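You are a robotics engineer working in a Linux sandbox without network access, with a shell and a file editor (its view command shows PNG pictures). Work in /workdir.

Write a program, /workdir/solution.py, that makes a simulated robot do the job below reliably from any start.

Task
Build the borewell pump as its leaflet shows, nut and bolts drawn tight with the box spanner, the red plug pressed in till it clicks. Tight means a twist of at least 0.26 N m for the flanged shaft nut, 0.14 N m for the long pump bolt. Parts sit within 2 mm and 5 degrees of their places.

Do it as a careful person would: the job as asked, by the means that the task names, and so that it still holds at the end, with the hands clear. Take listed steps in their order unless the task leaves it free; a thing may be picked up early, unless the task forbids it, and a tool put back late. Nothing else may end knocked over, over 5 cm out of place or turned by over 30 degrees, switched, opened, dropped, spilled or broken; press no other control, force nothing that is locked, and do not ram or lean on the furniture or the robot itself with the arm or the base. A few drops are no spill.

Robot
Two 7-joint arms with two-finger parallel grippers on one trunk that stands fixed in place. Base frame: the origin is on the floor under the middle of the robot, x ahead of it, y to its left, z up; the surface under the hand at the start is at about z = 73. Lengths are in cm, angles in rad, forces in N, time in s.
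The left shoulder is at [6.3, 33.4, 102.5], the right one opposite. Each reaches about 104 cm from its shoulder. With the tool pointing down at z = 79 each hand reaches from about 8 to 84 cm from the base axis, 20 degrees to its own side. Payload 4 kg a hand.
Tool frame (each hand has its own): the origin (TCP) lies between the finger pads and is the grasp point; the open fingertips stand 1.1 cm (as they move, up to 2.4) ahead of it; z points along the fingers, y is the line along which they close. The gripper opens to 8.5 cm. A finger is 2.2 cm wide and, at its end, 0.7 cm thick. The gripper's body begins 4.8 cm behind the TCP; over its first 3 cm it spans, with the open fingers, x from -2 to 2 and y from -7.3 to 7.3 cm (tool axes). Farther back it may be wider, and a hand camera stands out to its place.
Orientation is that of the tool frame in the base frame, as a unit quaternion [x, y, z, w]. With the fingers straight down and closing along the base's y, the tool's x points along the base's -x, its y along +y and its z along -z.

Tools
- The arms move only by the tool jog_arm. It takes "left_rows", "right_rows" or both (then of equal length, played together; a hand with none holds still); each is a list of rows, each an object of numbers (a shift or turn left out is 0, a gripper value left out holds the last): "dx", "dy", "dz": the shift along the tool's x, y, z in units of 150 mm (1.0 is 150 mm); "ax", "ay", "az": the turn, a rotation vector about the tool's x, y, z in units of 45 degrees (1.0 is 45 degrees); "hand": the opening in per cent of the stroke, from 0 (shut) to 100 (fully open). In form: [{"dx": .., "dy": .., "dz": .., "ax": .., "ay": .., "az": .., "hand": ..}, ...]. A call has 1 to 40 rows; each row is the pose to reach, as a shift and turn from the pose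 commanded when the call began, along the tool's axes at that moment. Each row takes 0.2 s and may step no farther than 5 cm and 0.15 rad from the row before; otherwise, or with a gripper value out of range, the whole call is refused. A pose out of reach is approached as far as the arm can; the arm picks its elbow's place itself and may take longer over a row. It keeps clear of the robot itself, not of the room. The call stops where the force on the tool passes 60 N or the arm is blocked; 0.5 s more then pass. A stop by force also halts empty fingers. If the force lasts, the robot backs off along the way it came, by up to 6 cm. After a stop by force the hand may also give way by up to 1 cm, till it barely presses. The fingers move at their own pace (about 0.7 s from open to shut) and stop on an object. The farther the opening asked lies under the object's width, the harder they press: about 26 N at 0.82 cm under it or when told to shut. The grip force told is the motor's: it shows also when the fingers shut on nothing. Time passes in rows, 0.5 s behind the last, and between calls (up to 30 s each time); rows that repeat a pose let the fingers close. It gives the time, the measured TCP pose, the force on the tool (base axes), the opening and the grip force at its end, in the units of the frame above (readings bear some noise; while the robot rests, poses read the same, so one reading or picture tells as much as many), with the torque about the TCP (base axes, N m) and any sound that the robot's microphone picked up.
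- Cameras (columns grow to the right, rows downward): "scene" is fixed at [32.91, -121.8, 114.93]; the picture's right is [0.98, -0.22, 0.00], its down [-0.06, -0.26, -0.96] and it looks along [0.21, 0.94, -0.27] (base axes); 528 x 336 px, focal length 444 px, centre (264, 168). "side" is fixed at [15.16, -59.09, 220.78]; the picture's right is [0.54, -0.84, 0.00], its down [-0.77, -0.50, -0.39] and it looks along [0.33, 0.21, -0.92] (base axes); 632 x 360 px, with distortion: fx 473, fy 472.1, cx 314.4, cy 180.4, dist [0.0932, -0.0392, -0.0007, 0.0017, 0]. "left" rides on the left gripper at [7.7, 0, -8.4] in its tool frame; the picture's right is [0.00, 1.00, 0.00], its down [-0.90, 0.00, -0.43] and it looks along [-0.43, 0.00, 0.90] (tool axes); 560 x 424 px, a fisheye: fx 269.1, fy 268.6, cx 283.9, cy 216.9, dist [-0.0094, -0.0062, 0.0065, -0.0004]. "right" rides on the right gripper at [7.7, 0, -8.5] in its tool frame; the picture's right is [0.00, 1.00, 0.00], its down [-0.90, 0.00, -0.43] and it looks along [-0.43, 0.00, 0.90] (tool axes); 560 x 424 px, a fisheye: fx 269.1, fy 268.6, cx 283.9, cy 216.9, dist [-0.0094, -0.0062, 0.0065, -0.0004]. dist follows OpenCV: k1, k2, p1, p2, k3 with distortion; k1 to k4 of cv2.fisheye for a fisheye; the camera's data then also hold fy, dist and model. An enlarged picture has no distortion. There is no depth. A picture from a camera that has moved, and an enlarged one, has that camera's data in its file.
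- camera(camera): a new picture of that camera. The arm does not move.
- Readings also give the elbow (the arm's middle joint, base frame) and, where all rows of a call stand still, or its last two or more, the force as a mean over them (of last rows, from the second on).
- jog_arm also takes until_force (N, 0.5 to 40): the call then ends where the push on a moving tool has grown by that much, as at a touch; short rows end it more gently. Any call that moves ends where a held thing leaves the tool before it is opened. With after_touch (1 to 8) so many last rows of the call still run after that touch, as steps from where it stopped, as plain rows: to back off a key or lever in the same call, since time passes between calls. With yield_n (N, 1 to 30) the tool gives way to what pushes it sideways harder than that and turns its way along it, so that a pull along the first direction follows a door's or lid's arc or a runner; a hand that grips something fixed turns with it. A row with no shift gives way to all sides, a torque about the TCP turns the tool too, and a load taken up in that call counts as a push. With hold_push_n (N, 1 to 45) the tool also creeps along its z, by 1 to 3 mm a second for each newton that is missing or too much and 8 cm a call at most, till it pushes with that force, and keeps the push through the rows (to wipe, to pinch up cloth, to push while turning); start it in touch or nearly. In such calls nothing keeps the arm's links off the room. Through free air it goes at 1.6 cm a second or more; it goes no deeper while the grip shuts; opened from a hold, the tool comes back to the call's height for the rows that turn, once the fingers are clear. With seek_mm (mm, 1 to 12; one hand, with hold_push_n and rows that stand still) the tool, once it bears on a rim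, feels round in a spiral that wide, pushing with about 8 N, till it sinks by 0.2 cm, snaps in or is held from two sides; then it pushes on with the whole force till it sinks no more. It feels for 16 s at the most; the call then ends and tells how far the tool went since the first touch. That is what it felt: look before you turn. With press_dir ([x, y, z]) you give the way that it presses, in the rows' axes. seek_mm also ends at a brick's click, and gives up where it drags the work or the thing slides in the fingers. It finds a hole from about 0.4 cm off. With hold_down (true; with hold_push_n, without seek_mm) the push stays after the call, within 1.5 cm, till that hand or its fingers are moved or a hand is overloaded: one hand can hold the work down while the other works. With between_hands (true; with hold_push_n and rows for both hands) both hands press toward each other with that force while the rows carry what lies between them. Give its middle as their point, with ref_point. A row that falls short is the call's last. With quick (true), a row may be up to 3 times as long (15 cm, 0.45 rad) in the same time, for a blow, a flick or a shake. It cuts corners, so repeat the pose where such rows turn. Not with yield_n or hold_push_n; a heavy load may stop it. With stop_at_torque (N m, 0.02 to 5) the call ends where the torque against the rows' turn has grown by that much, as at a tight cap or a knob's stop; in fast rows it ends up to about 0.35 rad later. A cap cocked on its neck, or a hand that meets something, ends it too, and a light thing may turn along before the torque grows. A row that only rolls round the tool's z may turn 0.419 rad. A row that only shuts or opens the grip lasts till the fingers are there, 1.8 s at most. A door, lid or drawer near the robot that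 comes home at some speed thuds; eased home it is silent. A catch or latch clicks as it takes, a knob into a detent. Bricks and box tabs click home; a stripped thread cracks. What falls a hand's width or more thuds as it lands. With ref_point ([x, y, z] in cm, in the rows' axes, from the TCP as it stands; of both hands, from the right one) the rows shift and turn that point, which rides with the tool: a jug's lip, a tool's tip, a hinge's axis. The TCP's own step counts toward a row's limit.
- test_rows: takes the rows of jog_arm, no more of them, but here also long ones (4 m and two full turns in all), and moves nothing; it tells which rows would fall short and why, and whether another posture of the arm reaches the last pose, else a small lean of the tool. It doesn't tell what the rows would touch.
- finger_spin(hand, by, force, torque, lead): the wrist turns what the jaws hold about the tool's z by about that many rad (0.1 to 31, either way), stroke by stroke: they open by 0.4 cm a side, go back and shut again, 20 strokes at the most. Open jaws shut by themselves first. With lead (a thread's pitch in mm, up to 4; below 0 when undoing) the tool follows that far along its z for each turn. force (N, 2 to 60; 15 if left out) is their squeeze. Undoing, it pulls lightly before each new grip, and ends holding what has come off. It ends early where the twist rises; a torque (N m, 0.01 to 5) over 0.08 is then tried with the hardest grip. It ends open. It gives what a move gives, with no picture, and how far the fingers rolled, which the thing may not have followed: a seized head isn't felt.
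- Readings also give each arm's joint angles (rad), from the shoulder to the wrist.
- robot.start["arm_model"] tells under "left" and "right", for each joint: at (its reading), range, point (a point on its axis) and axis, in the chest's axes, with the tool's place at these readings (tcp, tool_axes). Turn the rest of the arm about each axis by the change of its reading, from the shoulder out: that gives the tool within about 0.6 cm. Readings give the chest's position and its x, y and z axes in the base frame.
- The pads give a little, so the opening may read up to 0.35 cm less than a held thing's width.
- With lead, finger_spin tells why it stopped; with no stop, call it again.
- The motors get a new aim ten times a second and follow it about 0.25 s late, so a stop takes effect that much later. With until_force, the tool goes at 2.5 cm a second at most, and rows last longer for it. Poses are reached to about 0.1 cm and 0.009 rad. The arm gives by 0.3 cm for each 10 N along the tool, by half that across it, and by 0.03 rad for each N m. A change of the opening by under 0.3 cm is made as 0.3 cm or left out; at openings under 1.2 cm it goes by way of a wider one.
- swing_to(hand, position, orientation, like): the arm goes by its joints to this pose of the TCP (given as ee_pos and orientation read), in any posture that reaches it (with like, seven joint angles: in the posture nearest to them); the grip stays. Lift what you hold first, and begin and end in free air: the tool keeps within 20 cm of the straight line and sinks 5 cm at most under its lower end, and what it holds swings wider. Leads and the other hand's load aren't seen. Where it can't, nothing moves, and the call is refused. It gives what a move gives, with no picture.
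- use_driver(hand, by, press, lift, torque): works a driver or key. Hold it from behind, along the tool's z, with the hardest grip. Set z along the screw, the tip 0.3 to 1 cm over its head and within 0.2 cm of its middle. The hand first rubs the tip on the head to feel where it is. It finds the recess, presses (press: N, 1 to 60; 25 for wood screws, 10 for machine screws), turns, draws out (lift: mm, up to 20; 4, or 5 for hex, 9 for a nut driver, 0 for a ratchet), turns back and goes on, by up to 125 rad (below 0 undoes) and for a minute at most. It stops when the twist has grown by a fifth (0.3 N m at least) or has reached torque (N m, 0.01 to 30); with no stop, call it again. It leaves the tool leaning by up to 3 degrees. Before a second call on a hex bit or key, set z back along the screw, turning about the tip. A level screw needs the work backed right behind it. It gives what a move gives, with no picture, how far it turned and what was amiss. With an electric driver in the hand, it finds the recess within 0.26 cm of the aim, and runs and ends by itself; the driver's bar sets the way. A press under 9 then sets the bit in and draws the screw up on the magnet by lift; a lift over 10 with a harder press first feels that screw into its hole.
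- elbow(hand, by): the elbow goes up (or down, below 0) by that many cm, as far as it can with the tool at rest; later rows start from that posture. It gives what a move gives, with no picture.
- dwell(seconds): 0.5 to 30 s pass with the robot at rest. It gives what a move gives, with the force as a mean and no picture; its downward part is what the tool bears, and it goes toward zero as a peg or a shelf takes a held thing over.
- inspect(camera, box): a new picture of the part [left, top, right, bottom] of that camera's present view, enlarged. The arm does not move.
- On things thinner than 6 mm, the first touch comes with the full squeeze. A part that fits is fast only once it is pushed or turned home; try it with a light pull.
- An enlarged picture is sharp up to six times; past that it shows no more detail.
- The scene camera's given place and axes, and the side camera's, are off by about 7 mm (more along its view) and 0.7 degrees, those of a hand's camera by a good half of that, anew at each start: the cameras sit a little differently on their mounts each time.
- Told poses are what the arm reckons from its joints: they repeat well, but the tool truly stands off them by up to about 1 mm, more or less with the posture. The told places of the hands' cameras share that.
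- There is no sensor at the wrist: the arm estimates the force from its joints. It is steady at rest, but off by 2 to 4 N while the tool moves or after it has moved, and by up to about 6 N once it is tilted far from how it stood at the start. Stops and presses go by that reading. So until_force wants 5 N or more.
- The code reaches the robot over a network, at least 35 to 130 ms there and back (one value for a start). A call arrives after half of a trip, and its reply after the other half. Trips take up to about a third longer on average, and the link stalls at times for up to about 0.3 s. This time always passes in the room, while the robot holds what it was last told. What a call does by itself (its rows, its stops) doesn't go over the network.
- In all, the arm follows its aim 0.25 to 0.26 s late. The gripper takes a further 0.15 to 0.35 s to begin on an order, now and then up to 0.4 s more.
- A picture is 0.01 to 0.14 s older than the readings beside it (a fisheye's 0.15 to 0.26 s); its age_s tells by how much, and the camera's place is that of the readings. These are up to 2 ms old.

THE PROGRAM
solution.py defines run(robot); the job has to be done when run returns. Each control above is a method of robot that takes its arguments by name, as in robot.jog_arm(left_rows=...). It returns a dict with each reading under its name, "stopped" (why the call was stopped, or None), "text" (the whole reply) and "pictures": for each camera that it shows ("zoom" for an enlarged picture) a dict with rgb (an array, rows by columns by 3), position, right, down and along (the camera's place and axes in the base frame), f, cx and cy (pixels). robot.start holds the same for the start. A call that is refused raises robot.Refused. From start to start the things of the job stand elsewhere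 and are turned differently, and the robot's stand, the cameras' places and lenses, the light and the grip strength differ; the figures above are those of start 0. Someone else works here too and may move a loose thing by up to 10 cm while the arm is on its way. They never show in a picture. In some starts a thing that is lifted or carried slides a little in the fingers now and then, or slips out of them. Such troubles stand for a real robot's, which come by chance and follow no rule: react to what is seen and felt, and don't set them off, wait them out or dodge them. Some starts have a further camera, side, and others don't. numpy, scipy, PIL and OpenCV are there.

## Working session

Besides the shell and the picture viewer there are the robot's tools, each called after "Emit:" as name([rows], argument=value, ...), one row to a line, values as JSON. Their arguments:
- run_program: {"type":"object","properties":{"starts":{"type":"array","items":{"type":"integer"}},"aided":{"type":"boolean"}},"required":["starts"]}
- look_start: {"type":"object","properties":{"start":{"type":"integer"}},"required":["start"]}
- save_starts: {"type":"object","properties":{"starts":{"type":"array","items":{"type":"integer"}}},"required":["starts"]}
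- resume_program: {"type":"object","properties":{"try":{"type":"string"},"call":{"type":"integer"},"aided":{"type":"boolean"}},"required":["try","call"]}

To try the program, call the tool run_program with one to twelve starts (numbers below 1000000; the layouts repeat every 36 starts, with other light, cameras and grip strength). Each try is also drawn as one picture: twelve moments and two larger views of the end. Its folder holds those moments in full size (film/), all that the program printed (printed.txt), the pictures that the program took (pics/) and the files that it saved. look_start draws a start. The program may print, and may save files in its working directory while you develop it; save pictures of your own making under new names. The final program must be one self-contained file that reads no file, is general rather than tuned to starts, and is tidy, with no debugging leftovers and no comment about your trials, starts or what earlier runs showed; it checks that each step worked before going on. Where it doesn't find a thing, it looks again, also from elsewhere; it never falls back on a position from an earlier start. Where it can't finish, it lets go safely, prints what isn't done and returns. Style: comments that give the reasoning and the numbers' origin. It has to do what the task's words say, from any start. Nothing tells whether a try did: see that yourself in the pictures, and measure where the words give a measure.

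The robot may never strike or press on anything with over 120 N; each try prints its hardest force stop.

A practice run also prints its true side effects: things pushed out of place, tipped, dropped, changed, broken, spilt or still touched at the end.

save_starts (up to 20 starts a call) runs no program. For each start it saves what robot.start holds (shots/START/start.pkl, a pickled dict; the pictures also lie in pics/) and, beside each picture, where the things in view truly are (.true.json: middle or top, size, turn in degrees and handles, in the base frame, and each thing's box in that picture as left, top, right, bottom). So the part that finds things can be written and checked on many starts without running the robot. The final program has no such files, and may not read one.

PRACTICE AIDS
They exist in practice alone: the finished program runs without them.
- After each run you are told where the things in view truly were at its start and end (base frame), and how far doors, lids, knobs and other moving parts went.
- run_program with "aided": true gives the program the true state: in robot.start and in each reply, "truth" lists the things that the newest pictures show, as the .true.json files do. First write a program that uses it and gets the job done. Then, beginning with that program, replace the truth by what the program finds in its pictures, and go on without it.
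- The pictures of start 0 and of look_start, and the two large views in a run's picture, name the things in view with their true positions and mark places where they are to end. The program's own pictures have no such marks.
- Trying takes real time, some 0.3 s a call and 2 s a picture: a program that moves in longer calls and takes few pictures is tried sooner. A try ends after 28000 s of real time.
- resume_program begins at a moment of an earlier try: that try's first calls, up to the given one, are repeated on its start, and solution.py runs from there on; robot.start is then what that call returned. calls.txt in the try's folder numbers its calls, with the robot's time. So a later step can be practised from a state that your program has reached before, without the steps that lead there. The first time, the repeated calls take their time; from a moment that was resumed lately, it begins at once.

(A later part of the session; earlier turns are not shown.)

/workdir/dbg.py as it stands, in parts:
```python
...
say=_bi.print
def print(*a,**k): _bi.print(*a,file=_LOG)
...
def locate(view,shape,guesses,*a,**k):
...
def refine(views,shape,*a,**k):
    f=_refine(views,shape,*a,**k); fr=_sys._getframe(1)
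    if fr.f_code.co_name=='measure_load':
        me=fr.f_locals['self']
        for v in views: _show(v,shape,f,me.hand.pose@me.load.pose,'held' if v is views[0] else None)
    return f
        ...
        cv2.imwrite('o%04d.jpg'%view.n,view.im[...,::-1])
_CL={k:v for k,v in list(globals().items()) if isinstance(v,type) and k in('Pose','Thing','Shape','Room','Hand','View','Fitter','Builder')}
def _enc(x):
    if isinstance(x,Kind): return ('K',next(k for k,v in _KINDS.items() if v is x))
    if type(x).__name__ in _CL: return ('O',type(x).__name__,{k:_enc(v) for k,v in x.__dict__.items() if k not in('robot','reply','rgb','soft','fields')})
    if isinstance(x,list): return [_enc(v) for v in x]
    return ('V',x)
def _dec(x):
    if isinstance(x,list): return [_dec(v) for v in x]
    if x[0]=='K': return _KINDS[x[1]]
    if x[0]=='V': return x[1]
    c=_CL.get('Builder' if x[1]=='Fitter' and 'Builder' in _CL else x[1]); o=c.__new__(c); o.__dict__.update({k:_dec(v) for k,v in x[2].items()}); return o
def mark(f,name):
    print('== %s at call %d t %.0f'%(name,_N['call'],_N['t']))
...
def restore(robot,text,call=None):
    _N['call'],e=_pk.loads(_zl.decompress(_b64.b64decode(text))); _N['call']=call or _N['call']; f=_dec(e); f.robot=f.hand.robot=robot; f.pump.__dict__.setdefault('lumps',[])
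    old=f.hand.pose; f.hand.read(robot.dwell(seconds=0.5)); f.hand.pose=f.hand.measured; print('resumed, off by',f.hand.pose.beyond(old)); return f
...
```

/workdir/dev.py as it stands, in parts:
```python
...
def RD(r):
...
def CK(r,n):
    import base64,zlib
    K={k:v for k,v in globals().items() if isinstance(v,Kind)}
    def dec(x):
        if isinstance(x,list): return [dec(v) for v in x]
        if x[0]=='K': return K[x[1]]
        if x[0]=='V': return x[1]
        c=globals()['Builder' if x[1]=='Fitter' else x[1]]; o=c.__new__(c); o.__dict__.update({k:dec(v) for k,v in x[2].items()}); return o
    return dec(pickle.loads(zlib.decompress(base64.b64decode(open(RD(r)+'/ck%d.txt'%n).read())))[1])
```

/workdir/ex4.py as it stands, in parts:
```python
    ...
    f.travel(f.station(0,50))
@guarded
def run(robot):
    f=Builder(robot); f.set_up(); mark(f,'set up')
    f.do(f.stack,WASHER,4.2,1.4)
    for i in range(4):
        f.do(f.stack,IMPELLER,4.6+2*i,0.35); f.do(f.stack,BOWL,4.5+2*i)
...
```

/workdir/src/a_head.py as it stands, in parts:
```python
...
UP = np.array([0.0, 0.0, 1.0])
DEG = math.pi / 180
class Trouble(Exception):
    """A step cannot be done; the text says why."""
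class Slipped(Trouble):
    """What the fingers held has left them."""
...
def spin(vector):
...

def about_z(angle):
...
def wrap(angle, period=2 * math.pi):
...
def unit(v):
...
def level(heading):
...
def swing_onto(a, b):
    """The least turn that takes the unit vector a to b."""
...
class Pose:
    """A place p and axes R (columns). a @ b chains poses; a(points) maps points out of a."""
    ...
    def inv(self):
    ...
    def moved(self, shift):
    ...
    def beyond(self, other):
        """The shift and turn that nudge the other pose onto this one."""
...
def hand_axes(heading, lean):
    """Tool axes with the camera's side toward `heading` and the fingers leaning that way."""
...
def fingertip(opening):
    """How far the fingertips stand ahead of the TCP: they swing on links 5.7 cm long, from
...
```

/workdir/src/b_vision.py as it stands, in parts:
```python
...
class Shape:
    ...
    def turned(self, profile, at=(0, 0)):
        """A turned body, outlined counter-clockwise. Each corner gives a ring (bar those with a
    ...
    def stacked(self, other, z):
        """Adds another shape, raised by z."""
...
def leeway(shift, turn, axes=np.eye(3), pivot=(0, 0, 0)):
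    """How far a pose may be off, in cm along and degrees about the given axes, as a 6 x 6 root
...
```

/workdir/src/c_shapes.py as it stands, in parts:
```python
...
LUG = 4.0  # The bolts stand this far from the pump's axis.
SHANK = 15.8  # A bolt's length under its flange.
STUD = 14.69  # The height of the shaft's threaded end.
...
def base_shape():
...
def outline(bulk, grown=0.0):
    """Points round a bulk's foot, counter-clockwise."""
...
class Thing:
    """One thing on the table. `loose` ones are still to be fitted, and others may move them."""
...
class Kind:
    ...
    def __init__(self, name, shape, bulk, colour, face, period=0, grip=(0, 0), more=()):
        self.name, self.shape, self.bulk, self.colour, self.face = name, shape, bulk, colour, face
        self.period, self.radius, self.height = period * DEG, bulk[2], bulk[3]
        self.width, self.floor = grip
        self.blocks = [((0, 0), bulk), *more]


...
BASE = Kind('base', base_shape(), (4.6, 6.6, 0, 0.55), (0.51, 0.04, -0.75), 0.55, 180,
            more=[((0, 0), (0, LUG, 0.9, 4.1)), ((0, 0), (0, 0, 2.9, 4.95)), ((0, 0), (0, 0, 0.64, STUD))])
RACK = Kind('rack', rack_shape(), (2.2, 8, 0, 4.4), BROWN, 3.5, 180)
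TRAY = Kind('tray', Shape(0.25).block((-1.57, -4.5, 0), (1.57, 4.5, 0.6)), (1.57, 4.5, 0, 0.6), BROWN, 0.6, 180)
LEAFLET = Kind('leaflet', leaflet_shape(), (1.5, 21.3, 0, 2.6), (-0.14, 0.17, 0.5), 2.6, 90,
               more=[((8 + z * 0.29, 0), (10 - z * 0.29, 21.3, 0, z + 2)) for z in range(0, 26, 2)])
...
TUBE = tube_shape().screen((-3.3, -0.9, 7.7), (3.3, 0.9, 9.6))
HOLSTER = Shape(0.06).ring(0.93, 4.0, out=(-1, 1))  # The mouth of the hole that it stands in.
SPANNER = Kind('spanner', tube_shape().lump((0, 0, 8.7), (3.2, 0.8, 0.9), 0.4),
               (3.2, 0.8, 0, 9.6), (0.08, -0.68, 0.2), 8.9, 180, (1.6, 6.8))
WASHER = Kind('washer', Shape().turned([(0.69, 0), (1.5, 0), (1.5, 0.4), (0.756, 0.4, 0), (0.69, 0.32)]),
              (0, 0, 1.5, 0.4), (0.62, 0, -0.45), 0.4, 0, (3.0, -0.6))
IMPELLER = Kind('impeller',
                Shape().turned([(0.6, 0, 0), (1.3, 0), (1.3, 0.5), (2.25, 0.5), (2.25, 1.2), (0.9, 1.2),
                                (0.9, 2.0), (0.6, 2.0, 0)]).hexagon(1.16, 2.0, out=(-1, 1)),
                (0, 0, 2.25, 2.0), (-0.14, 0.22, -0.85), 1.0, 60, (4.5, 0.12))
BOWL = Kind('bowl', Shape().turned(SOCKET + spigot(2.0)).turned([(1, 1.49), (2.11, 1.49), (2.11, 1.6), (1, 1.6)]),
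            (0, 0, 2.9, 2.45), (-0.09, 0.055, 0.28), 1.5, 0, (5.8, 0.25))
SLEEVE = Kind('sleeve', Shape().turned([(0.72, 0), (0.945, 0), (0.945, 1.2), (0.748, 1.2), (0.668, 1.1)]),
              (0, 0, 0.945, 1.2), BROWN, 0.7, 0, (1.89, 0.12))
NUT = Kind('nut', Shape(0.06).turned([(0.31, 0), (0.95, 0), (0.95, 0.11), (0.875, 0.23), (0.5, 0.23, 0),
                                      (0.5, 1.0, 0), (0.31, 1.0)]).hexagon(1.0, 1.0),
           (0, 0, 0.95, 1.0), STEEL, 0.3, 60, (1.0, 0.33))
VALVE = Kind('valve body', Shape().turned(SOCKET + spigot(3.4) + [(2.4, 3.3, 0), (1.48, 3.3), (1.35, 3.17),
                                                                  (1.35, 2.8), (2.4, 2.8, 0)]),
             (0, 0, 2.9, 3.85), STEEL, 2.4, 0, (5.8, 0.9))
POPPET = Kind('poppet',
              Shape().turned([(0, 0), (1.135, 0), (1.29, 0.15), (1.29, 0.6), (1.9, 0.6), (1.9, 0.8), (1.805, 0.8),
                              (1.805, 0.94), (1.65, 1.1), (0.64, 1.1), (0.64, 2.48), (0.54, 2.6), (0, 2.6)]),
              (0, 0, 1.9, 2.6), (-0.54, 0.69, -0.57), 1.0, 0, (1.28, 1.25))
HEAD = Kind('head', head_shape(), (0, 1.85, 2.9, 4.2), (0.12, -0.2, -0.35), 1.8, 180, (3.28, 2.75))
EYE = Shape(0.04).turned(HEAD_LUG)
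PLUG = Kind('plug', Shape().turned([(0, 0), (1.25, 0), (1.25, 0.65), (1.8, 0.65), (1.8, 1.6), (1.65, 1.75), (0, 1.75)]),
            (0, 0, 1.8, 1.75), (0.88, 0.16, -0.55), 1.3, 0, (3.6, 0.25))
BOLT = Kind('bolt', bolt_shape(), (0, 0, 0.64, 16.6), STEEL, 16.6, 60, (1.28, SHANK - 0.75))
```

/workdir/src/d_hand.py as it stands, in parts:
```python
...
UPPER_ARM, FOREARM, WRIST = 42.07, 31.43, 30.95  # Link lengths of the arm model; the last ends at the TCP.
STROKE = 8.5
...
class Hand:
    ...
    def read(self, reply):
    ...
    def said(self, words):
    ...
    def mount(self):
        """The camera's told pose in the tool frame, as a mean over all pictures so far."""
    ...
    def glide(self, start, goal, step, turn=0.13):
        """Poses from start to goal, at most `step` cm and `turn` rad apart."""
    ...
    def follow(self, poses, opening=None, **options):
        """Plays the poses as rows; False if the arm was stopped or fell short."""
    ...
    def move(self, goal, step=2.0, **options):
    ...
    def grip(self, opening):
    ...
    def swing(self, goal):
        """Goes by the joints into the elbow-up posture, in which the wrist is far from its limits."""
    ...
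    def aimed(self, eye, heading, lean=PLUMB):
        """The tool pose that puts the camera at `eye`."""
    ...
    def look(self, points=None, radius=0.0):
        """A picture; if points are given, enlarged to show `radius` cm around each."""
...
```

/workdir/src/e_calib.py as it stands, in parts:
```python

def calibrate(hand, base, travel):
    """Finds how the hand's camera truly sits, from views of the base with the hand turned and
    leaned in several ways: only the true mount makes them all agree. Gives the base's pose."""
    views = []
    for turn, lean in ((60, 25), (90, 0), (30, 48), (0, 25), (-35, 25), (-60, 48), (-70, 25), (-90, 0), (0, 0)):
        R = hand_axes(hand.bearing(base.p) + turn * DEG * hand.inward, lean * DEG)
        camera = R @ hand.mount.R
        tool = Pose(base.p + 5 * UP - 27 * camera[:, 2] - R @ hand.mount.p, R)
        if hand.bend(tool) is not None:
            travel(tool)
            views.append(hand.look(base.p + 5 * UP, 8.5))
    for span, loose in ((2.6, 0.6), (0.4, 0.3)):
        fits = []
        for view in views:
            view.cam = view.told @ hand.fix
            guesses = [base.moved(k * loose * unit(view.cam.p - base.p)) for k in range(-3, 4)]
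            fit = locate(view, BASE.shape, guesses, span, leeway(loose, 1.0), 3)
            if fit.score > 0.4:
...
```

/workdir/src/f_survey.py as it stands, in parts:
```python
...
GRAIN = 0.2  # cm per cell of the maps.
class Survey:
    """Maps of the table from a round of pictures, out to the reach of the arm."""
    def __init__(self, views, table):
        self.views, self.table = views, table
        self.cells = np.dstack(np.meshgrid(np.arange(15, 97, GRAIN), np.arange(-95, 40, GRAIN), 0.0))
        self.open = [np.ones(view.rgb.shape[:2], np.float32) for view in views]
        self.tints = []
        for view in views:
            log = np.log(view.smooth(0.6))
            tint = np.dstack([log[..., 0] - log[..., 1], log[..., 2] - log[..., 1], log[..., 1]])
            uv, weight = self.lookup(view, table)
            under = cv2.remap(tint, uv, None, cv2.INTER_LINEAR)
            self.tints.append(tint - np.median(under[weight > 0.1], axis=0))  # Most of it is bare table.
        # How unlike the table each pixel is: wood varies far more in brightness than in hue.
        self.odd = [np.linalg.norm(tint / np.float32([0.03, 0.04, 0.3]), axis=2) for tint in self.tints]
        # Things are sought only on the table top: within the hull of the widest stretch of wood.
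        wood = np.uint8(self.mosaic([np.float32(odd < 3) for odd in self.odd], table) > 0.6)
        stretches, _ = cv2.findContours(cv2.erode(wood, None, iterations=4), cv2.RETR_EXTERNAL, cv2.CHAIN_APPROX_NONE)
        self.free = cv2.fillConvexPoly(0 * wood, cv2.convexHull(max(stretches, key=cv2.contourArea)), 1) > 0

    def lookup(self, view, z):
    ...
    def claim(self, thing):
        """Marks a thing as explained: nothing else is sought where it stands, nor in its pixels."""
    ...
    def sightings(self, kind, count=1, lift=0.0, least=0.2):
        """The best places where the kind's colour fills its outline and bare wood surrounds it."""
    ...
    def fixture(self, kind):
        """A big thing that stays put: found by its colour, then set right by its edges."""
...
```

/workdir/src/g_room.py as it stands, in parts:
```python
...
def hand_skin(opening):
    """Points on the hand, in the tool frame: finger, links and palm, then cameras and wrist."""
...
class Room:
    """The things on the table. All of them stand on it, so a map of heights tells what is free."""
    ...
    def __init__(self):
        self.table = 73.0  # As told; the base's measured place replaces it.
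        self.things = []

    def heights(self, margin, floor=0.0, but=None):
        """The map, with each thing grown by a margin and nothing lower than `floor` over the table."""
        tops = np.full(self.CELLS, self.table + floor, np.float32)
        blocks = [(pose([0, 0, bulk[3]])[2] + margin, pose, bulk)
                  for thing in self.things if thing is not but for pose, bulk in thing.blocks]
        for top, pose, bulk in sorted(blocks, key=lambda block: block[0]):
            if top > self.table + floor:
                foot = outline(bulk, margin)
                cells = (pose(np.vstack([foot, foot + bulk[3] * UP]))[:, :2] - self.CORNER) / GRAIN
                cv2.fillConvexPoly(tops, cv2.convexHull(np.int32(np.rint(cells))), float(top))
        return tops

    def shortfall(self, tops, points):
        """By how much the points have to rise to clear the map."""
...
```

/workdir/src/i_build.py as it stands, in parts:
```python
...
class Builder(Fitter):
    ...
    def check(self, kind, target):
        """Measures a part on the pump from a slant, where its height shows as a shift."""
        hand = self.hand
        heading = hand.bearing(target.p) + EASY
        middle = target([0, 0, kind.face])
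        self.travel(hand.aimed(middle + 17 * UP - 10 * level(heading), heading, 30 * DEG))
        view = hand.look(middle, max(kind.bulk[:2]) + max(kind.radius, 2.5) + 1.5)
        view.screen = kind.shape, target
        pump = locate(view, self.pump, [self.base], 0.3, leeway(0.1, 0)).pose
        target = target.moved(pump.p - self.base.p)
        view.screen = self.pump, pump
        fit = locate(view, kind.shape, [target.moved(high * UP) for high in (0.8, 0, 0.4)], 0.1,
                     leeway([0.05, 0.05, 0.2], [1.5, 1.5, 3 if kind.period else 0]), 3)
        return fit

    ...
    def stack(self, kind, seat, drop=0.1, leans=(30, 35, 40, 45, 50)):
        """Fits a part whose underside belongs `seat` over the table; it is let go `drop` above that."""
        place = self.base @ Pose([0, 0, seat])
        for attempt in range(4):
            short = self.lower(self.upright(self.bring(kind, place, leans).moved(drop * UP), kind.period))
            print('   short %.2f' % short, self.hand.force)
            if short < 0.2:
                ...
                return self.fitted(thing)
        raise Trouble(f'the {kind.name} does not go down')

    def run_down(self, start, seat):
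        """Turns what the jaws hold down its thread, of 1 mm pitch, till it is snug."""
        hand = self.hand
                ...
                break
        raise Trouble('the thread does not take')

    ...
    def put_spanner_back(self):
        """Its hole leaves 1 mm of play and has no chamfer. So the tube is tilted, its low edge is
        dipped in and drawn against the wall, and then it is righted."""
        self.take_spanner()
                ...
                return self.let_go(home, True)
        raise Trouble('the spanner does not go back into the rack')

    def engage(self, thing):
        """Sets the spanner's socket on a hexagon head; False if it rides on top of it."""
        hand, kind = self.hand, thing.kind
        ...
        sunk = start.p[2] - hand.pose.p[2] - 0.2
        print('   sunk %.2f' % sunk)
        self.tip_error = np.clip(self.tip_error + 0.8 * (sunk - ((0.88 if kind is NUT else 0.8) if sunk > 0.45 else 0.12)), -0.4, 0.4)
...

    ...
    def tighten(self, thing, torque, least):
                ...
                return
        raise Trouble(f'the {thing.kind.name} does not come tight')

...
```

```bash
cd /workdir && rm -rf src_old3 && cp -r src src_old3 && git init -q 2>/dev/null; rm src/h_fitter.py src/i_build.py && cat > src/h_arm.py <<'E'


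# ---------------------------------------------------------------- moving among the things

EASY = 60 * DEG  # Turned so far from straight out, a leaning hand keeps the wrist clear of its limits.
ABOUT = 125 * DEG  # A hand that leans away from its camera is turned so far; then the arm has reach to spare.


class Arm(Hand):
    """A hand that finds its way through the room, with or without a load."""

    def __init__(self, robot, side, room):
        super().__init__(robot, side)
        self.room = room
        self.load = None  # What the fingers hold, with its pose in the tool frame.
        self.taken = None  # The same thing as it stood before it was picked up.

    def body(self, pose, points):
        """The given points of the tool, and the underside of the forearm, at this pose."""
        wrist = pose.p - WRIST * pose.R[:, 2]
        line = wrist + np.outer(np.arange(0, FOREARM, 1.2), unit(self.shoulder - wrist))
        across = unit(np.cross(self.shoulder - wrist, UP))
        return np.vstack([pose(points)] + [line + 4 * side * across - 5.5 * UP for side in (-1, 0, 1)])

    def awkward(self, pose):
        """A cost for the arm's posture at a pose; infinite out of reach."""
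        bend = self.bend(pose)
        if bend is None:
            return math.inf
        turn = (self.heading(pose) - self.bearing(pose.p)) * self.inward
        easy = EASY if pose.R[2, 0] > -0.15 else ABOUT
        return abs(turn - easy) + 5 * max(0.4 - bend, 0) + 10 * max(abs(turn) - easy - 35 * DEG, 0)

    def station(self, bearing, distance, height=35.0):
        """The tool pose for a picture straight down, from a place given from the shoulder."""
        eye = self.shoulder + distance * level(bearing)
        return self.aimed(np.r_[eye[:2], self.room.table + height], bearing + EASY * self.inward)

    def vantage(self, point):
        """A station from which a point on the table shows past the tallest things."""
        return self.station(self.bearing(point), np.clip(np.linalg.norm((point - self.shoulder)[:2]), 35, 72), 30)

    @property
    def berth(self):
        """A pose out to the arm's own side, clear of the work and of the other arm."""
        return self.station(-20 * DEG * self.inward, 45, 42)

    def route(self, start, goal, opening, load):
        """Poses from start to goal that keep 1.5 cm from everything, and pass over the tallest
        loose part anywhere, since these may have been moved. None if the arm cannot get there."""
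        points = hand_skin(opening)
        if load is not None:
            points = np.vstack([points, load.pose(outline((*load.kind.bulk[:2], load.kind.radius)))])
        tops = self.room.heights(1.5, HEAD.height + 1.2)
        for bow in (0, 6, 12, 20):  # Where the straight way is out of reach, it bows in toward the shoulder.
            corners = [start, *(end.moved(-bow * level(self.bearing(end.p))) for end in (start, goal) if bow), goal]
            line = [start] + [pose for a, b in zip(corners, corners[1:]) for pose in self.glide(a, b, 2.0)]
            need = np.array([pose.p[2] + self.room.shortfall(tops, self.body(pose, points)) for pose in line])
            # A load stays as low as it may, so that it has not far to fall.
            need = np.maximum(need, [pose.p[2] for pose in line] if load is None else min(start.p[2], goal.p[2]))
            need = np.maximum(need, np.maximum(np.r_[need[1:], 0], np.r_[0, need[:-1]]))
            need[0], need[-1] = max(need[0], start.p[2]), max(need[-1], goal.p[2])
            need = np.minimum(np.maximum.accumulate(need), np.maximum.accumulate(need[::-1])[::-1])
            stops = [start] + [pose.moved((z - pose.p[2]) * UP) for pose, z in zip(line, need)] + [goal]
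            if all(self.bend(pose) is not None for pose in stops[1:]):
                # The repeated poses at both ends let the lagging arm finish rising before it sets off.
                return [pose for a, b in zip(stops, stops[1:])
                        for pose in self.glide(a, b, 2.5) + [b] * (a is start or b is stops[-2])]
        return None

    def travel(self, goal, opening=None):
        widest = max(self.width, opening or 0)
        for _ in range(3):
            poses = self.route(self.pose, goal, widest, self.load)
            if poses is None:
                raise Trouble('there is no clear way for the hand')
            if self.carry(poses, opening):
                return
        raise Trouble('the arm is held up on its way')

    def carry(self, poses, opening=None, **options):
        """Plays the poses, and notices when the jaws close in on where the load was."""
        arrived = self.follow(poses, opening, **options)
        if self.load is not None and (self.said('left the tool') or self.width < self.load.kind.width - 0.5):
            self.load = None
            self.room.things.append(self.taken)  # The first place to look for it is where it came from.
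            raise Slipped(f'the {self.taken.kind.name} keeps slipping out of the fingers')
        return arrived

    def ease(self, goal, step=0.3, **options):
        return self.carry(self.glide(self.pose, goal, step), **options)

    def delivery(self, held, target, period):
        """The easiest tool pose that brings a held thing to its target, or to one that looks the same."""
        poses = [target @ Pose([0, 0, 0], about_z(turn)) @ held.inv()
                 for turn in np.arange(0, 2 * math.pi - 0.01, period or 5 * DEG)]
        return min(poses, key=self.awkward)

    def upright(self, target, period):
        """The tool pose that puts the load at the target, with the least turn about its axis
        that makes the two agree but for multiples of `period`."""
        pose = self.pose @ self.load.pose
        turn = (target.inv() @ Pose(pose.p, swing_onto(pose.R[:, 2], UP) @ pose.R)).yaw
        if period:
            turn -= wrap(turn, period)
        return target @ Pose([0, 0, 0], about_z(turn)) @ self.load.pose.inv()

    def lower(self, goal, force=10):
        """Brings the load over its goal and down, till it touches; gives how far it is short."""
        load = self.load.pose
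        self.ease(goal.moved(((self.pose @ load).p[2] - (goal @ load).p[2]) * UP), 1.0)
        self.ease(goal, until_force=force)
        print('   short %.2f' % ((self.measured @ load).p[2] - (goal @ load).p[2]), self.force)
        return (self.measured @ load).p[2] - (goal @ load).p[2]

    def let_go(self, place, loose=False):
        """Opens the jaws round the load, which now stands at this place."""
        kind, self.load = self.load.kind, None
        self.grip(kind.width + (0.6 if kind in (WASHER, BOLT) else 1.0))  # These two have walls close by.
        self.room.things.append(Thing(kind, place, loose))
        return self.room.things[-1]

    def plan_push(self, thing, heading, length, tops):
        """The first and last pose of a push with the shut fingertips, or None if the hand has no
        room. Of all ways to hold them it takes the straightest that keeps a flat side ahead."""
        kind, ahead, points = thing.kind, level(heading), hand_skin(0)
        for fore, side in sorted(itertools.product((0, 14, 28), (0, -15, 15, -30, 30)), key=np.linalg.norm):
            lean = about_z(heading) @ spin([0, fore * DEG, 0]) @ spin([side * DEG, 0, 0])
            for R in (lean @ hand_axes(quarter * 90 * DEG, 0) for quarter in range(4)):
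                # The tips stay 3 mm over the table, and the fingers' middle meets the part 1 cm up.
                pose = Pose([0, 0, 0.3 - (points @ R[2]).min()], R)
                pose = pose.moved(-pose([0, 0, (1.0 - pose.p[2]) / R[2, 2]]) * [1, 1, 0])
                lead = (pose(points)[pose(points)[:, 2] < kind.height + 0.5] @ ahead).max()
                start = pose.moved(thing.pose.p - (kind.radius + lead + 0.7) * ahead)
                way = [start.moved(gone * ahead) for gone in np.linspace(0, length + 0.7, length // 2 + 2)]
                if all((self.bend(pose) or 0) > 0.3 and abs(self.heading(pose) - self.bearing(pose.p)) < 150 * DEG
                       and self.room.shortfall(tops, self.body(pose, points)) <= 0 for pose in way):
                    if all(self.route(*ends, 0, None) for ends in ((self.berth, start), (way[-1], self.berth))):
                        return start, way[-1]
        return None
E
cat > src/i_fitter.py <<'E'


# ---------------------------------------------------------------- finding and fetching

SEEN = 0.4  # Fits that score less than this are not trusted: true ones reach 0.55 to 0.8.
HOVER = 6.0  # The hand looks at a thing from this far over its grasp.
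# Where the camera goes for a round of pictures, as bearing (degrees) and distance from the shoulder.
STATIONS = ((0, 48), (22, 66), (45, 45), (-10, 32), (-38, 52), (-20, 68), (3, 68))
LONG = (BOLT, SPANNER)


class Fitter:
    """Finds the parts and takes them with the right arm; only that one reaches over the pump
    with the fingers down."""

    def __init__(self, robot):
        self.robot, self.room = robot, Room()
        self.hand, self.left = Arm(robot, 'right', self.room), Arm(robot, 'left', self.room)
        self.wanted = [VALVE, *[BOWL] * 4, HEAD, *[IMPELLER] * 4, POPPET, PLUG, WASHER, SLEEVE, NUT]
        self.base = self.rack = None
        self.tours = 0

    def tour(self):
        """A round of pictures; each round is taken from places a little off those of the last."""
        turn, rise = ((0, 0), (7, 3), (-7, 0))[self.tours % 3]
        self.tours += 1
        views = []
        for bearing, distance in STATIONS:
            self.hand.travel(self.hand.station((bearing + turn) * DEG, distance - rise, 35 + rise), STROKE)
            views.append(self.hand.look())
        return views

    def set_up(self):
        """Finds what is fixed to the table, sets the camera by the base, and finds the parts."""
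        views = self.tour()
        survey = Survey(views, self.room.table)
        self.room.things = [survey.fixture(kind) for kind in (BASE, LEAFLET)]
        self.base = calibrate(self.hand, self.room.things[0].pose)
        self.room.table = self.base.p[2]
        for view in views:
            view.cam = view.told @ self.hand.fix
        survey = Survey(views, self.room.table)
        self.room.edge = survey.edge
        self.room.things = [Thing(BASE, self.base), survey.fixture(LEAFLET)]
        for thing in self.room.things:
            survey.claim(thing)
        rack = survey.fixture(RACK)
        handles = survey.sightings(SPANNER, lift=0.4, least=0.1)
        survey.claim(rack)
        tray = survey.fixture(TRAY)
        washers = survey.sightings(WASHER, lift=1.5)
        if not handles or not washers:
            raise Trouble('the spanner or the washer is nowhere to be seen')
        # Rack and tray look alike from both ends; the spanner and the washer tell which is which.
        for thing, mark, end in ((rack, handles[0], -1), (tray, washers[0], 1)):
            if thing.pose.inv()(mark.p)[1] * end < 0:
                thing.pose = thing.pose @ Pose([0, 0, 0], about_z(math.pi))
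        self.rack = rack.pose
        self.room.things += [rack, tray, Thing(SPANNER, handles[0], True), Thing(WASHER, washers[0], True),
                             Thing(NUT, tray.pose @ Pose([0, -2.5, 1.2]), True)]
        self.room.things += [Thing(BOLT, rack.pose @ Pose([0, y, 0.4]), True) for y in (1.7, 6.2)]
        self.take_stock(survey)

    def take_stock(self, survey, refuted=()):
        """Finds the parts that lie on the table, bar at places where a close look has found none."""
        self.room.things = [thing for thing in self.room.things
                            if not (thing.loose and thing.pose.p[2] < self.room.table + 0.2)]
        for thing in self.room.things:
            survey.claim(thing)
        for kind in dict.fromkeys(self.wanted):
            missing = self.wanted.count(kind) - len(self.spare(kind))
            wrong = [thing.pose.p for thing in refuted if thing.kind is kind]
            found = survey.sightings(kind, missing + len(wrong)) if missing else []
            found = [pose for pose in found if all(np.linalg.norm(pose.p - p) > 1 for p in wrong)]
            for pose in found[:missing]:
                self.room.things.append(Thing(kind, pose, True))
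                survey.claim(self.room.things[-1])
        print('   stock', [(t.kind.name[:4], *t.pose.p[:2].round(1)) for t in self.room.things if t.loose])

    def spare(self, kind):
        return [thing for thing in self.room.things if thing.kind is kind and thing.loose]

    def examine(self, thing):
        """Measures a thing from close by; False if it is not there."""
        kind, pose = thing.kind, thing.pose
        yaw = 8 if kind.period else 0
        if kind is BOLT:  # It leans in its hole.
            view = self.hand.look([pose([0, 0, 8]), pose([0, 0, kind.face])], 1.6)
            spread = leeway([0.15, 0.15, 0.1], [2, 2, yaw], pivot=2 * UP)
        else:
            view = self.hand.look(pose([0, 0, kind.face]), max(kind.bulk[:2]) + kind.radius + 1.5)
            spread = leeway([0.3, 0.3, 0.1], [0, 0, yaw])
        view.screen = RACK.shape, self.rack
        turns = np.arange(-30, 30, 10) * DEG if kind.period else [0]
        fit = locate(view, kind.shape, [pose @ Pose([0, 0, 0], about_z(turn)) for turn in turns], 1.4, spread, len(turns))
        if fit.score > SEEN:  # One picture tells depth poorly, but the height that it stands at is known.
            ray = fit.pose([0, 0, kind.face]) - view.cam.p
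            thing.pose = fit.pose.moved(ray * (pose.p[2] - fit.pose.p[2]) / ray[2])
        return fit.score > SEEN

    # ------------------------------------------------------------ taking things

    @staticmethod
    def grasp_at(thing, heading, lean):
        """The tool pose whose pads take the thing, their lowest corners at its `floor` height."""
        R = swing_onto(UP, thing.pose.R[:, 2]) @ hand_axes(heading, lean)
        back = np.clip(1.3 * math.sin(lean), -0.65, 0.65)  # Leaning pads hold more of a low wall near their lower edge.
        point = thing.pose([0, 0, thing.kind.floor + (1.1 - abs(back)) * abs(math.sin(lean))])
        return Pose(point - R @ [-back, 0, fingertip(thing.kind.width)], R)

    def plan_grasp(self, thing, leans, target):
        """The best clear grasp from which the thing can be brought to the target, or None."""
        hand, kind = self.hand, thing.kind
        points = np.vstack([hand_skin(kind.opening), hand_skin(kind.width)])
        maps = [self.room.heights(margin, -0.6, thing) for margin in (0.15, 0.5, 1.0, 2.0)]
        if kind in (NUT, SPANNER):  # The pads go on two flats.
            headings = thing.pose.yaw + np.arange(0, 6.2, kind.period)
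        else:
            headings = hand.bearing(thing.pose.p) + np.arange(-160, 161, 10) * DEG
        plans = []
        for (rank, lean), heading in itertools.product(enumerate(leans), headings):
            grasp = self.grasp_at(thing, heading, lean * DEG)
            cost = (hand.awkward(grasp) + hand.awkward(grasp.moved(HOVER * UP))) / 2 + 0.5 * rank
            if cost < math.inf:
                tight = sum(self.room.shortfall(tops, hand.body(grasp, points)) > 0 for tops in maps)
                if kind is HEAD:  # Its lugs leave only two ways to set it down.
                    cost += hand.awkward(hand.delivery(grasp.inv() @ thing.pose, target, kind.period))
                if tight < len(maps):
                    plans.append((cost + 0.4 * tight ** 2, grasp))
        for cost, grasp in sorted(plans, key=lambda plan: plan[0])[:30]:
            load = Thing(kind, grasp.inv() @ thing.pose)
            if (hand.route(grasp, hand.delivery(load.pose, target, kind.period), kind.opening, load)
                    and hand.route(hand.pose, grasp.moved(HOVER * UP), STROKE, None)):
                print('   plan', kind.name, 'cost %.1f lean %.0f turn %.0f' % (cost, math.asin(grasp.R[2, 0]) / DEG, (hand.heading(grasp) - hand.bearing(grasp.p)) / DEG))
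                return grasp
        return None

    def push_out(self, thing):
        """Pushes a part that the hand cannot get round out into the open, with either arm."""
        kind, room, hand = thing.kind, self.room, self.hand
        near, clear, wide = (room.heights(margin, -0.6, thing) for margin in (0.3, 0.6, 1.5))
        points, ways = hand_skin(kind.opening), []
        for heading in np.arange(0, 360, 10) * DEG:
            for length in range(2, 26, 2):
                end = Thing(kind, thing.pose.moved(length * level(heading)))
                if room.shortfall(near, end.pose(outline(kind.bulk))) > 0 or not room.holds(end.pose.p):
                    break
                grasps = (self.grasp_at(end, hand.bearing(end.pose.p) + turn * DEG, 35 * DEG) for turn in (-20, 10, 40))
                count = sum(hand.awkward(grasp.moved(HOVER * UP)) < math.inf
                            and room.shortfall(wide, hand.body(grasp, points)) <= 0 for grasp in grasps)
                # Where no single push will do, the next best is one toward the robot's middle.
                ways.append((length - 4 * count if count else 50 + np.linalg.norm(end.pose.p[:2] - [50, 30]), heading, length))
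        for (_, heading, length), arm in itertools.product(sorted(ways), (self.left, hand)):
            push = arm.plan_push(thing, heading, length, clear)
            if push:
                break
        else:
            raise Trouble(f'the {kind.name} cannot be reached')
        print('   push', arm.side, kind.name, thing.pose.p, round(heading / DEG), length, push[0].R[:, 2])
        if arm is self.left:
            hand.travel(hand.berth)
            arm.swing(arm.berth)
        arm.travel(push[0], 0)
        arm.move(push[1], 0.5, until_force=15)
        thing.pose = thing.pose.moved(arm.pose.p - push[0].p - 0.7 * level(heading))
        thing.pose.p[2] = room.table
        arm.travel(arm.berth)

    def take(self, thing, grasp):
        """Goes down to the grasp and shuts the jaws; False if they do not close on the thing."""
        hand, kind = self.hand, thing.kind
        hand.travel(grasp.moved(HOVER * UP), kind.opening)
        # An opening 0.9 cm under the width gives the full squeeze.
        if hand.move(grasp, 0.5, until_force=10) and abs(hand.grip(max(kind.width - 0.9, 0)) - kind.width) < 0.3:
            pose = hand.pose.inv() @ thing.pose
            hand.load = Thing(kind, pose.moved(-pose([0, 0, kind.floor]) * [0, 1, 0]))  # The jaws centre it.
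            hand.taken = thing
            self.room.things.remove(thing)
            return True
        print('   missed', hand.width, hand.pose.beyond(grasp)[:3])
        hand.grip(kind.opening)
        hand.shift(HOVER * UP)
        return False

    def fetch(self, kind, leans, target):
        """Finds a part of this kind and takes hold of it."""
        hand, refuted = self.hand, []
        for _ in range(10):
            if not self.spare(kind):
                self.take_stock(Survey(self.tour(), self.room.table), refuted)
                continue
            thing = min(self.spare(kind), key=lambda thing: np.linalg.norm(thing.pose.p - hand.shoulder))
            grasp = self.plan_grasp(thing, leans, target)
            hand.travel(grasp.moved(HOVER * UP) if grasp else hand.vantage(thing.pose.p), kind.opening)
            if not self.examine(thing):
                self.room.things.remove(thing)
                refuted.append(thing)
                self.take_stock(Survey(self.tour(), self.room.table), refuted)
                continue
            close, grasp = grasp is not None, self.plan_grasp(thing, leans, target)
            if grasp is None:
                self.push_out(thing)
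            elif close and self.take(thing, grasp):
                return
        raise Trouble(f'the {kind.name} could not be found and taken')

    # ------------------------------------------------------------ measuring in the hand

    def measure_load(self, views):
        """Finds how the load sits in the fingers: it may have slid down between the pads, and a
        long one may have swung about them. Gives its pose in the room, or None if it does not show."""
        hand, kind, view = self.hand, self.hand.load.kind, views[0]
        shape, pose = TUBE if kind is SPANNER else kind.shape, hand.pose @ hand.load.pose
        axes, pivot = about_z(hand.heading(hand.pose)), pose.R[:, 2] * (kind.floor + 0.7)
        shift, span = ([0.2, 0.05, 0.3], 2.2) if kind in LONG else ([0.4, 0.1, 0.3], 0.7)
        spread = leeway(shift, [2, 5, 5 if kind.period else 0], axes, pivot)
        pose = locate(view, shape, [pose.moved(-slid * UP) for slid in (1.05, 0.7, 0, 0.35, -0.35)], span, spread, 3).pose
        # A swing shows only in a few edges, so the first fit is tried against swung ones.
        fit = locate(view, shape, [pose.turned(spin(axes[:, 1] * swing * DEG), pose.p + pivot) for swing in (-3, 0, 3)],
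                     0.3, spread, 3)
        fit = refine(views, shape, fit.pose, spread, 0.06)
        return fit.pose if fit.score > SEEN else None

    def sight(self, over, shape, pose, turns=None):
        """Holds the load just short of the tool pose `over`, and measures it and a mark of the
        given shape in one picture, so that the camera's own errors drop out. Gives the mark's
        pose; its turn is measured too if `turns` to try (in degrees) are given."""
        hand, kind = self.hand, self.hand.load.kind
        for aside in (0, 1.5, -1.5):  # If the load does not show, it is tried against another background.
            back = about_z(hand.heading(over)) @ [max(kind.radius, 1) + 1.2, aside, 0]
            hand.travel(over.moved(-back))
            held = hand.pose @ hand.load.pose
            if kind in LONG:  # One picture for its whole length, and a sharper one for its tip and the mark.
                views = [hand.look([held.p, held([0, 0, kind.floor])], 2.0),
                         hand.look([held.p + back - 2.4 * UP, held.p + back, held([0, 0, 1.5])], 1.5)]
            else:
                views = [hand.look(held([0, 0, kind.height / 4]) + 0.3 * back, max(kind.bulk[:2]) + kind.radius + 2.5)]
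            held = self.measure_load(views)
            if held:
                break
        else:
            raise Trouble(f'the {kind.name} does not show in the fingers')
        hand.load.pose = hand.pose.inv() @ held
        views[-1].screen = kind.shape, held
        guesses = [pose @ Pose([0, 0, 0], about_z(turn * DEG)) for turn in turns or [0]]
        return locate(views[-1], shape, guesses, 0.4, leeway([0.1, 0.1, 0.06], [0, 0, 5 if turns else 0]), len(guesses)).pose
E
cat > src/j_build.py <<'E'


# ---------------------------------------------------------------- the steps of the leaflet

LEANS = (30, 35, 40, 45, 50)  # Leaning so, the hand's body passes the shaft while a part goes down it.
# A part that has landed on a rim is tried again so far aside: along the line of sight, then across it.
ASIDE = ((0, 0, 0), (0, 0, 0), (0.12, 0, 0), (-0.12, 0, 0), (0, 0.12, 0), (0, -0.12, 0))


class Builder(Fitter):
    """Puts the pump together."""

    def __init__(self, robot):
        super().__init__(robot)
        self.pump = base_shape()  # Grows with each part that is fitted.
        self.top = STUD
        self.parts = {}  # The part last fitted of each kind.
        self.bolts = {}
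        self.tip_error = 0.0

    def start(self):
        self.left.move(Pose(self.left.shoulder + [36, 9, 10], self.left.pose.R), 4)
        self.hand.swing(self.hand.station(0, 50, 42))

    def check(self, kind, place):
        """Measures a part on the pump from a slant, where its height shows as a shift."""
        hand = self.hand
        heading = hand.bearing(place.p) + EASY
        middle = place([0, 0, kind.face])
        hand.travel(hand.aimed(middle + 17 * UP - 10 * level(heading), heading, 30 * DEG))
        view = hand.look(middle, max(kind.bulk[:2]) + max(kind.radius, 2.5) + 1.5)
        view.screen = kind.shape, place
        pump = locate(view, self.pump, [self.base], 0.3, leeway(0.1, 0)).pose
        place = place.moved(pump.p - self.base.p)
        view.screen = self.pump, pump
        fit = locate(view, kind.shape, [place.moved(high * UP) for high in (0.8, 0, 0.4)], 0.1,
                     leeway([0.05, 0.05, 0.2], [1.5, 1.5, 3 if kind.period else 0]), 3)
        return fit

    def insert(self, kind, place, leans, mark=None, drop=0.1, force=10):
        """Fetches a part and lowers it to `drop` over its place. `mark` is the shape and pose
        that it is aimed by; gives the place as the camera has it."""
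        hand = self.hand
        above = Pose([*place.p[:2], self.base.p[2] + self.top + 0.8], place.R)
        period = 0 if kind in (NUT, BOLT) else kind.period
        shape, pose = mark or (self.pump, self.base)
        if hand.load is None:
            self.fetch(kind, leans, above)
        for attempt, aside in enumerate(ASIDE):
            seen = self.sight(hand.delivery(hand.load.pose, above, period), shape, pose) @ pose.inv() @ place
            if mark is None and attempt != 1:
                # The casing parts have play on each other; going only part way with them keeps the stack straight.
                seen = seen.moved(0.4 * (place.p - seen.p) * [1, 1, 0])
            goal = seen.moved(drop * UP + about_z(hand.heading(hand.pose)) @ aside)
            if hand.lower(hand.upright(goal, period), force) < 0.25:
                return seen
        raise Trouble(f'the {kind.name} does not go down')

    def fitted(self, thing):
        seat = thing.pose.p[2] - self.base.p[2]
        self.wanted.remove(thing.kind)
        self.pump.stacked(thing.kind.shape, seat)
        self.top = max(self.top, seat + thing.kind.height)
        self.parts[thing.kind] = thing

    def stack(self, kind, seat, drop=0.1):
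        """Fits a part whose underside belongs `seat` over the table; it is let go `drop` above that."""
        hand, place = self.hand, self.base @ Pose([0, 0, seat])
        self.insert(kind, place, LEANS, drop=drop)
        if kind is IMPELLER:  # It has 5 degrees of play on the shaft, and the nut will drag it clockwise.
            hand.ease(hand.pose.turned(about_z(2.5 * DEG), (hand.pose @ hand.load.pose).p))
        thing = hand.let_go(place)
        self.check(kind, place)
        self.fitted(thing)

    def run_down(self):
        """Turns what the jaws hold down its thread, of 1 mm pitch, till it is snug."""
        hand = self.hand
        for _ in range(6):
            hand.read(self.robot.finger_spin(hand=hand.side, by=31, lead=1.0, torque=0.05))
            hand.pose = hand.measured
            print('   z', hand.pose.p)
            if hand.said('twist'):
                return
            if hand.said('nothing'):
                break
        raise Trouble('the thread does not take')

    def start_nut(self):
        place = self.base @ Pose([0, 0, 13.8])
        self.insert(NUT, place, (0,), (SLEEVE.shape, self.parts[SLEEVE].pose), drop=0.6, force=8)
        self.run_down()
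        self.hand.load = None
        self.room.things.append(Thing(NUT, place))
        self.fitted(self.room.things[-1])

    def start_bolt(self, side):
        hand, lug = self.hand, self.parts[HEAD].pose @ Pose([0, side * LUG, 0])
        place = lug @ Pose([0, 0, 2.6 - SHANK])
        seen = self.insert(BOLT, place, (-20, -25, -30, -35, -40), (EYE, lug), drop=0.95, force=8)
        bolt = hand.let_go(Pose(seen.p + 0.65 * UP, about_z((hand.pose @ hand.load.pose).yaw)))
        hand.shift(3 * UP)
        for _ in range(2):
            grasp = min((Pose(bolt.pose([0, 0, SHANK + 0.2 + fingertip(1.0)]), hand_axes(bolt.pose.yaw + k * BOLT.period, 0))
                         for k in range(6)), key=hand.awkward)
            hand.move(grasp.moved(2 * UP))
            self.examine(bolt)
        hand.move(grasp, 0.3, until_force=8)
        self.run_down()
        bolt.pose = place
        self.bolts[side] = bolt

    def take_spanner(self):
        if self.hand.load is None:
            self.fetch(SPANNER, (-20, -25, -30), self.base @ Pose([0, 0, self.top + 0.8]))

    def put_spanner_back(self):
        """Its hole leaves 1 mm of play and has no chamfer. So the tube is tilted, its low edge is
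        dipped in and drawn against the wall, and then it is righted."""
        hand = self.hand
        self.take_spanner()
        home = self.rack @ Pose([0, -4.6, 0.4])
        for _ in range(5):
            seen = self.sight(hand.delivery(hand.load.pose, home.moved(4.8 * UP), math.pi), HOLSTER, home)
            goal = hand.upright(seen, math.pi)
            out = level(hand.heading(goal))
            way = [goal.moved(z * UP).turned(spin(np.cross(UP, out) * tilt * DEG), seen.p + z * UP).moved(x * out)
                   for x, z, tilt in ((-0.15, 4.7, 10), (-0.15, 4.0, 10), (0.12, 3.95, 10), (0.05, 3.6, 10), (0, 3.2, 0))]
            hand.ease(way[0], 1.0)
            hand.carry([pose for a, b in zip(way, way[1:]) for pose in hand.glide(a, b, 0.15, 0.03)], until_force=14)
            if hand.lower(goal.moved(0.15 * UP)) < 0.3:
                hand.let_go(home, True)
                return
        raise Trouble('the spanner does not go back into the rack')

    def engage(self, thing):
        """Sets the spanner's socket on a hexagon head; False if it rides on top of it."""
        hand, kind = self.hand, thing.kind
        flats = Pose([0, 0, 0], about_z(30 * DEG))  # The socket's flats face along the handle.
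        for _ in range(2):  # The first look may call for a turn of the hand; then it looks again.
            above = Pose([*thing.pose.p[:2], self.base.p[2] + self.top + 0.7], thing.pose.R) @ flats
            seen = self.sight(hand.delivery(hand.load.pose, above, kind.period), kind.shape, thing.pose, range(-30, 30, 10))
            turn, thing.pose = wrap(seen.yaw - thing.pose.yaw, kind.period), Pose(thing.pose.p, seen.R)
            if abs(turn) < 8 * DEG:
                break
        # The tip's place is least sure along the line of sight; earlier touches tell how far it is off.
        ray = hand.pose.R @ (hand.load.pose.p - hand.mount.p)
        seen = seen.moved(-self.tip_error * ray / ray[2])
        start = hand.upright(seen.moved((kind.height + 0.2) * UP) @ flats, kind.period)
        hand.lower(start)
        # Rocked to and fro under a light push, it slides down its chamfer from 2 mm off.
        hand.carry([start.turned(about_z(8 * DEG * math.sin(i * math.pi / 4)), seen.p) for i in range(21)],
                   hold_push_n=7, press_dir=(-UP @ start.R).tolist())
        sunk = start.p[2] - hand.pose.p[2] - 0.2 - 0.12  # The arm gives 1.2 mm under that push.
        print('   sunk %.2f' % sunk)
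        depth = (0.76 if kind is NUT else 0.66) * (sunk > 0.33)  # The hexagon's height over the flange.
        self.tip_error = np.clip(self.tip_error + 0.8 * (sunk - depth), -0.4, 0.4)
        hand.ease(hand.pose.moved(0.25 * UP))
        return sunk > 0.33

    def wrench(self, torque):
        """One stroke of the spanner, in short steps; True once the twist is there. The torque
        reading is off by up to 0.2 N m, so the twist also has to pry the jaws apart a little,
        which takes about 0.45 N m."""
        hand = self.hand
        start, axis, idle, width = hand.pose, (hand.pose @ hand.load.pose).p, hand.torque[2], hand.width
        turn, tight = 0, False
        while not tight and turn < 95 and hand.bend(start.turned(about_z(-(turn + 7) * DEG), axis)):
            turn += 7
            hand.ease(start.turned(about_z(-turn * DEG), axis))
            twist, spread = hand.torque[2] - idle, hand.width - width
            print('    turn', turn, 'twist %.2f (%.2f) spread %.2f' % (twist, hand.torque[2], spread))
            tight = (twist > torque and spread > 0.04) or (twist > torque / 2 and spread > 0.25)
        # Turned back into the middle of its 13 degrees of play, the socket comes off freely.
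        hand.ease(start.turned(about_z(-(turn - (11 if tight else 8)) * DEG), axis))
        return tight

    def tighten(self, thing, torque):
        self.take_spanner()
        for _ in range(10):
            tight = self.engage(thing) and self.wrench(torque)
            self.hand.ease(self.hand.pose.moved(1.2 * UP))
            if tight:
                return
        raise Trouble(f'the {thing.kind.name} does not come tight')

    def set_plug(self):
        head = self.parts[HEAD]
        place = head.pose @ Pose([0, 0, 3.7])
        self.insert(PLUG, place, LEANS, (HEAD.shape, head.pose), drop=0.2)
        self.parts[PLUG] = self.hand.let_go(place)
        self.check(PLUG, place)

    def press_plug(self):
        hand, place = self.hand, self.parts[PLUG].pose
        finger = Pose(place([0, 0, PLUG.height + fingertip(0) + 1.0]), hand_axes(hand.bearing(place.p) + EASY, 0))
        hand.travel(finger, 0)
        for force in (15, 32):
            hand.move(finger.moved(-2.5 * UP), 0.1, until_force=force)
            clicked = hand.said('snap') or hand.said('click')
            print('   press', force, hand.measured.p[2] - finger.p[2] + 1, hand.force)
            hand.move(finger, 0.5)
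            if clicked:
                self.check(PLUG, place)
                return
        raise Trouble('the plug does not click')

    def steps(self):
        """The leaflet's steps. Seats are heights over the table, summed from the parts' outlines."""
        steps = [('look round', self.set_up), ('thrust washer', lambda: self.stack(WASHER, 4.2, 1.4))]
        for i in range(4):
            steps += [(f'impeller {i + 1}', lambda i=i: self.stack(IMPELLER, 4.6 + 2 * i, 0.35)),
                      (f'bowl {i + 1}', lambda i=i: self.stack(BOWL, 4.5 + 2 * i))]
        return steps + [
            ('sleeve', lambda: self.stack(SLEEVE, 12.6, 0.3)),
            ('shaft nut', self.start_nut),
            ('tighten the nut', lambda: self.tighten(self.parts[NUT], 0.65)),
            ('spanner back after the nut', self.put_spanner_back),
            ('valve body', lambda: self.stack(VALVE, 12.5)),
            ('poppet', lambda: self.stack(POPPET, 15.2)),
            ('discharge head', lambda: self.stack(HEAD, 15.9)),
            ('first bolt', lambda: self.start_bolt(1)),
            ('second bolt', lambda: self.start_bolt(-1)),
            ('tighten the first bolt', lambda: self.tighten(self.bolts[1], 0.45)),
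            ('tighten the second bolt', lambda: self.tighten(self.bolts[-1], 0.45)),
            ('spanner back after the bolts', self.put_spanner_back),
            ('plug', self.set_plug),
            ('press the plug', self.press_plug)]

    def build(self, steps):
        while steps:
            for attempt in range(5):
                try:
                    steps[0][1]()
                    break
                except Slipped:
                    print('SLIP', self.hand.taken.kind.name, self.hand.pose.p - self.hand.taken.pose.p)
                    self.hand.look()
                    if attempt == 4:
                        raise
            mark(self, steps.pop(0)[0])
        self.hand.travel(self.hand.berth, STROKE)
E
python3 - <<'E'
def sub(p,a,b,n=1):
    s=open(p).read(); assert s.count(a)>=1,(p,a); open(p,'w').write(s.replace(a,b) if n==0 else s.replace(a,b,n))
sub('src/e_calib.py','def calibrate(hand, base, travel):','def calibrate(hand, base):')
sub('src/e_calib.py','            travel(tool)','            hand.travel(tool)')
sub('src/c_shapes.py','''        self.width, self.floor = grip
''','''        self.width, self.floor = grip
        self.opening = self.width + 1.6
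''')
sub('src/f_survey.py','''        self.free = cv2.fillConvexPoly(0 * wood, cv2.convexHull(max(stretches, key=cv2.contourArea)), 1) > 0
''','''        hull = cv2.convexHull(max(stretches, key=cv2.contourArea))
        self.free = cv2.fillConvexPoly(0 * wood, hull, 1) > 0
        self.edge = np.float32(hull * GRAIN + self.cells[0, 0, :2])
''')
sub('src/g_room.py','''        self.things = []
''','''        self.edge = None  # The outline of the table top, as far as it was seen.
        self.things = []

    def holds(self, point):
        """Whether a place lies well within the table top."""
        return cv2.pointPolygonTest(self.edge, (float(point[0]), float(point[1])), True) > 4
''')
sub('src/g_room.py','''        """The map, with each thing grown by a margin and nothing lower than `floor` over the table."""''',
'''        """The map, with each thing grown by a margin and nothing lower than `floor` over the table.
        Tall things are grown wider still: they may lean by 2 degrees."""''')
sub('src/g_room.py','foot = outline(bulk, margin)','foot = outline(bulk, margin + 0.035 * max(bulk[3] - 5, 0))')
s=open('dbg.py').read()
s=s.replace("'Hand','View'","'Hand','Arm','View'").replace("me.hand.pose@me.load.pose","me.hand.pose@me.hand.load.pose")
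s=s.replace("    if isinstance(x,list): return [_enc(v) for v in x]\n","    if isinstance(x,list): return [_enc(v) for v in x]\n    if isinstance(x,dict): return ('D',[(_enc(k),_enc(v)) for k,v in x.items()])\n")
s=s.replace("    if x[0]=='V': return x[1]\n","    if x[0]=='V': return x[1]\n    if x[0]=='D': return {_dec(k):_dec(v) for k,v in x[1]}\n")
s=s.replace("if k not in('robot','reply','rgb','soft','fields')}","if k not in('robot','reply','rgb','soft','fields') and not(k=='room' and isinstance(x,Hand))}")
s=s.replace("f.robot=f.hand.robot=robot; f.pump.__dict__.setdefault('lumps',[])","f.robot=f.hand.robot=robot; f.pump.__dict__.setdefault('lumps',[]); f.hand.__class__=Arm; f.hand.room=f.room; f.left=Arm(robot,'left',f.room); f.hand.__dict__.setdefault('load',None)")
open('dbg.py','w').write(s)
s=open('dev.py').read()
s=s.replace("        if x[0]=='V': return x[1]\n","        if x[0]=='V': return x[1]\n        if x[0]=='D': return {dec(k):dec(v) for k,v in x[1]}\n")
s=s.replace("    return dec(pickle.loads(zlib.decompress(base64.b64decode(open(RD(r)+'/ck%d.txt'%n).read())))[1])","    f=dec(pickle.loads(zlib.decompress(base64.b64decode(open(RD(r)+'/ck%d.txt'%n).read())))[1]); f.hand.room=f.room\n    if hasattr(f,'left'): f.left.room=f.room\n    return f")
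open('dev.py','w').write(s)
open('ex4.py','w').write('''
@guarded
def run(robot):
    f=Builder(robot); f.start(); f.build(f.steps()); say('DONE')
''')
E
cat t3.py | head -30
```

```text
# offline check of the planner on surveyed layouts
from t1 import *
class Rb: pass
def offline(k):
    r=Rb(); r.start=pickle.load(open(f'shots/{k}/start.pkl','rb')); return Fitter(r)
if __name__=='__main__':
  for k in (0,9,11):
    f=offline(k); V,b=views(k); f.hand.swing=lambda g:None; f.tour=lambda:V; Hand.move=lambda *a:None
    f.hand.fix=V[0].told.inv()@V[0].cam; calibrate=lambda *a:b
    import dev; dev.calibrate=calibrate
    t=time.time(); f.set_up(); print(k,time.time()-t); f.hand.pose=f.station(0,48)
    for th in f.room.things:
        if th.loose and th.kind not in (SPANNER,BOLT):
            t=time.time()
            try:
                g,o=f.plan_grasp(th,(30,35,40,45,50),b@Pose([0,0,15.5])); print(th.kind.name[:4],th.pose.p[:2].round(),'h%.0f l%.0f'%((f.hand.heading(g)-f.hand.bearing(g.p))/DEG,180-g.tilt/DEG),'%.1fs'%(time.time()-t),end='; ')
            except Trouble as e: print(e,th.pose.p)
    print()
```

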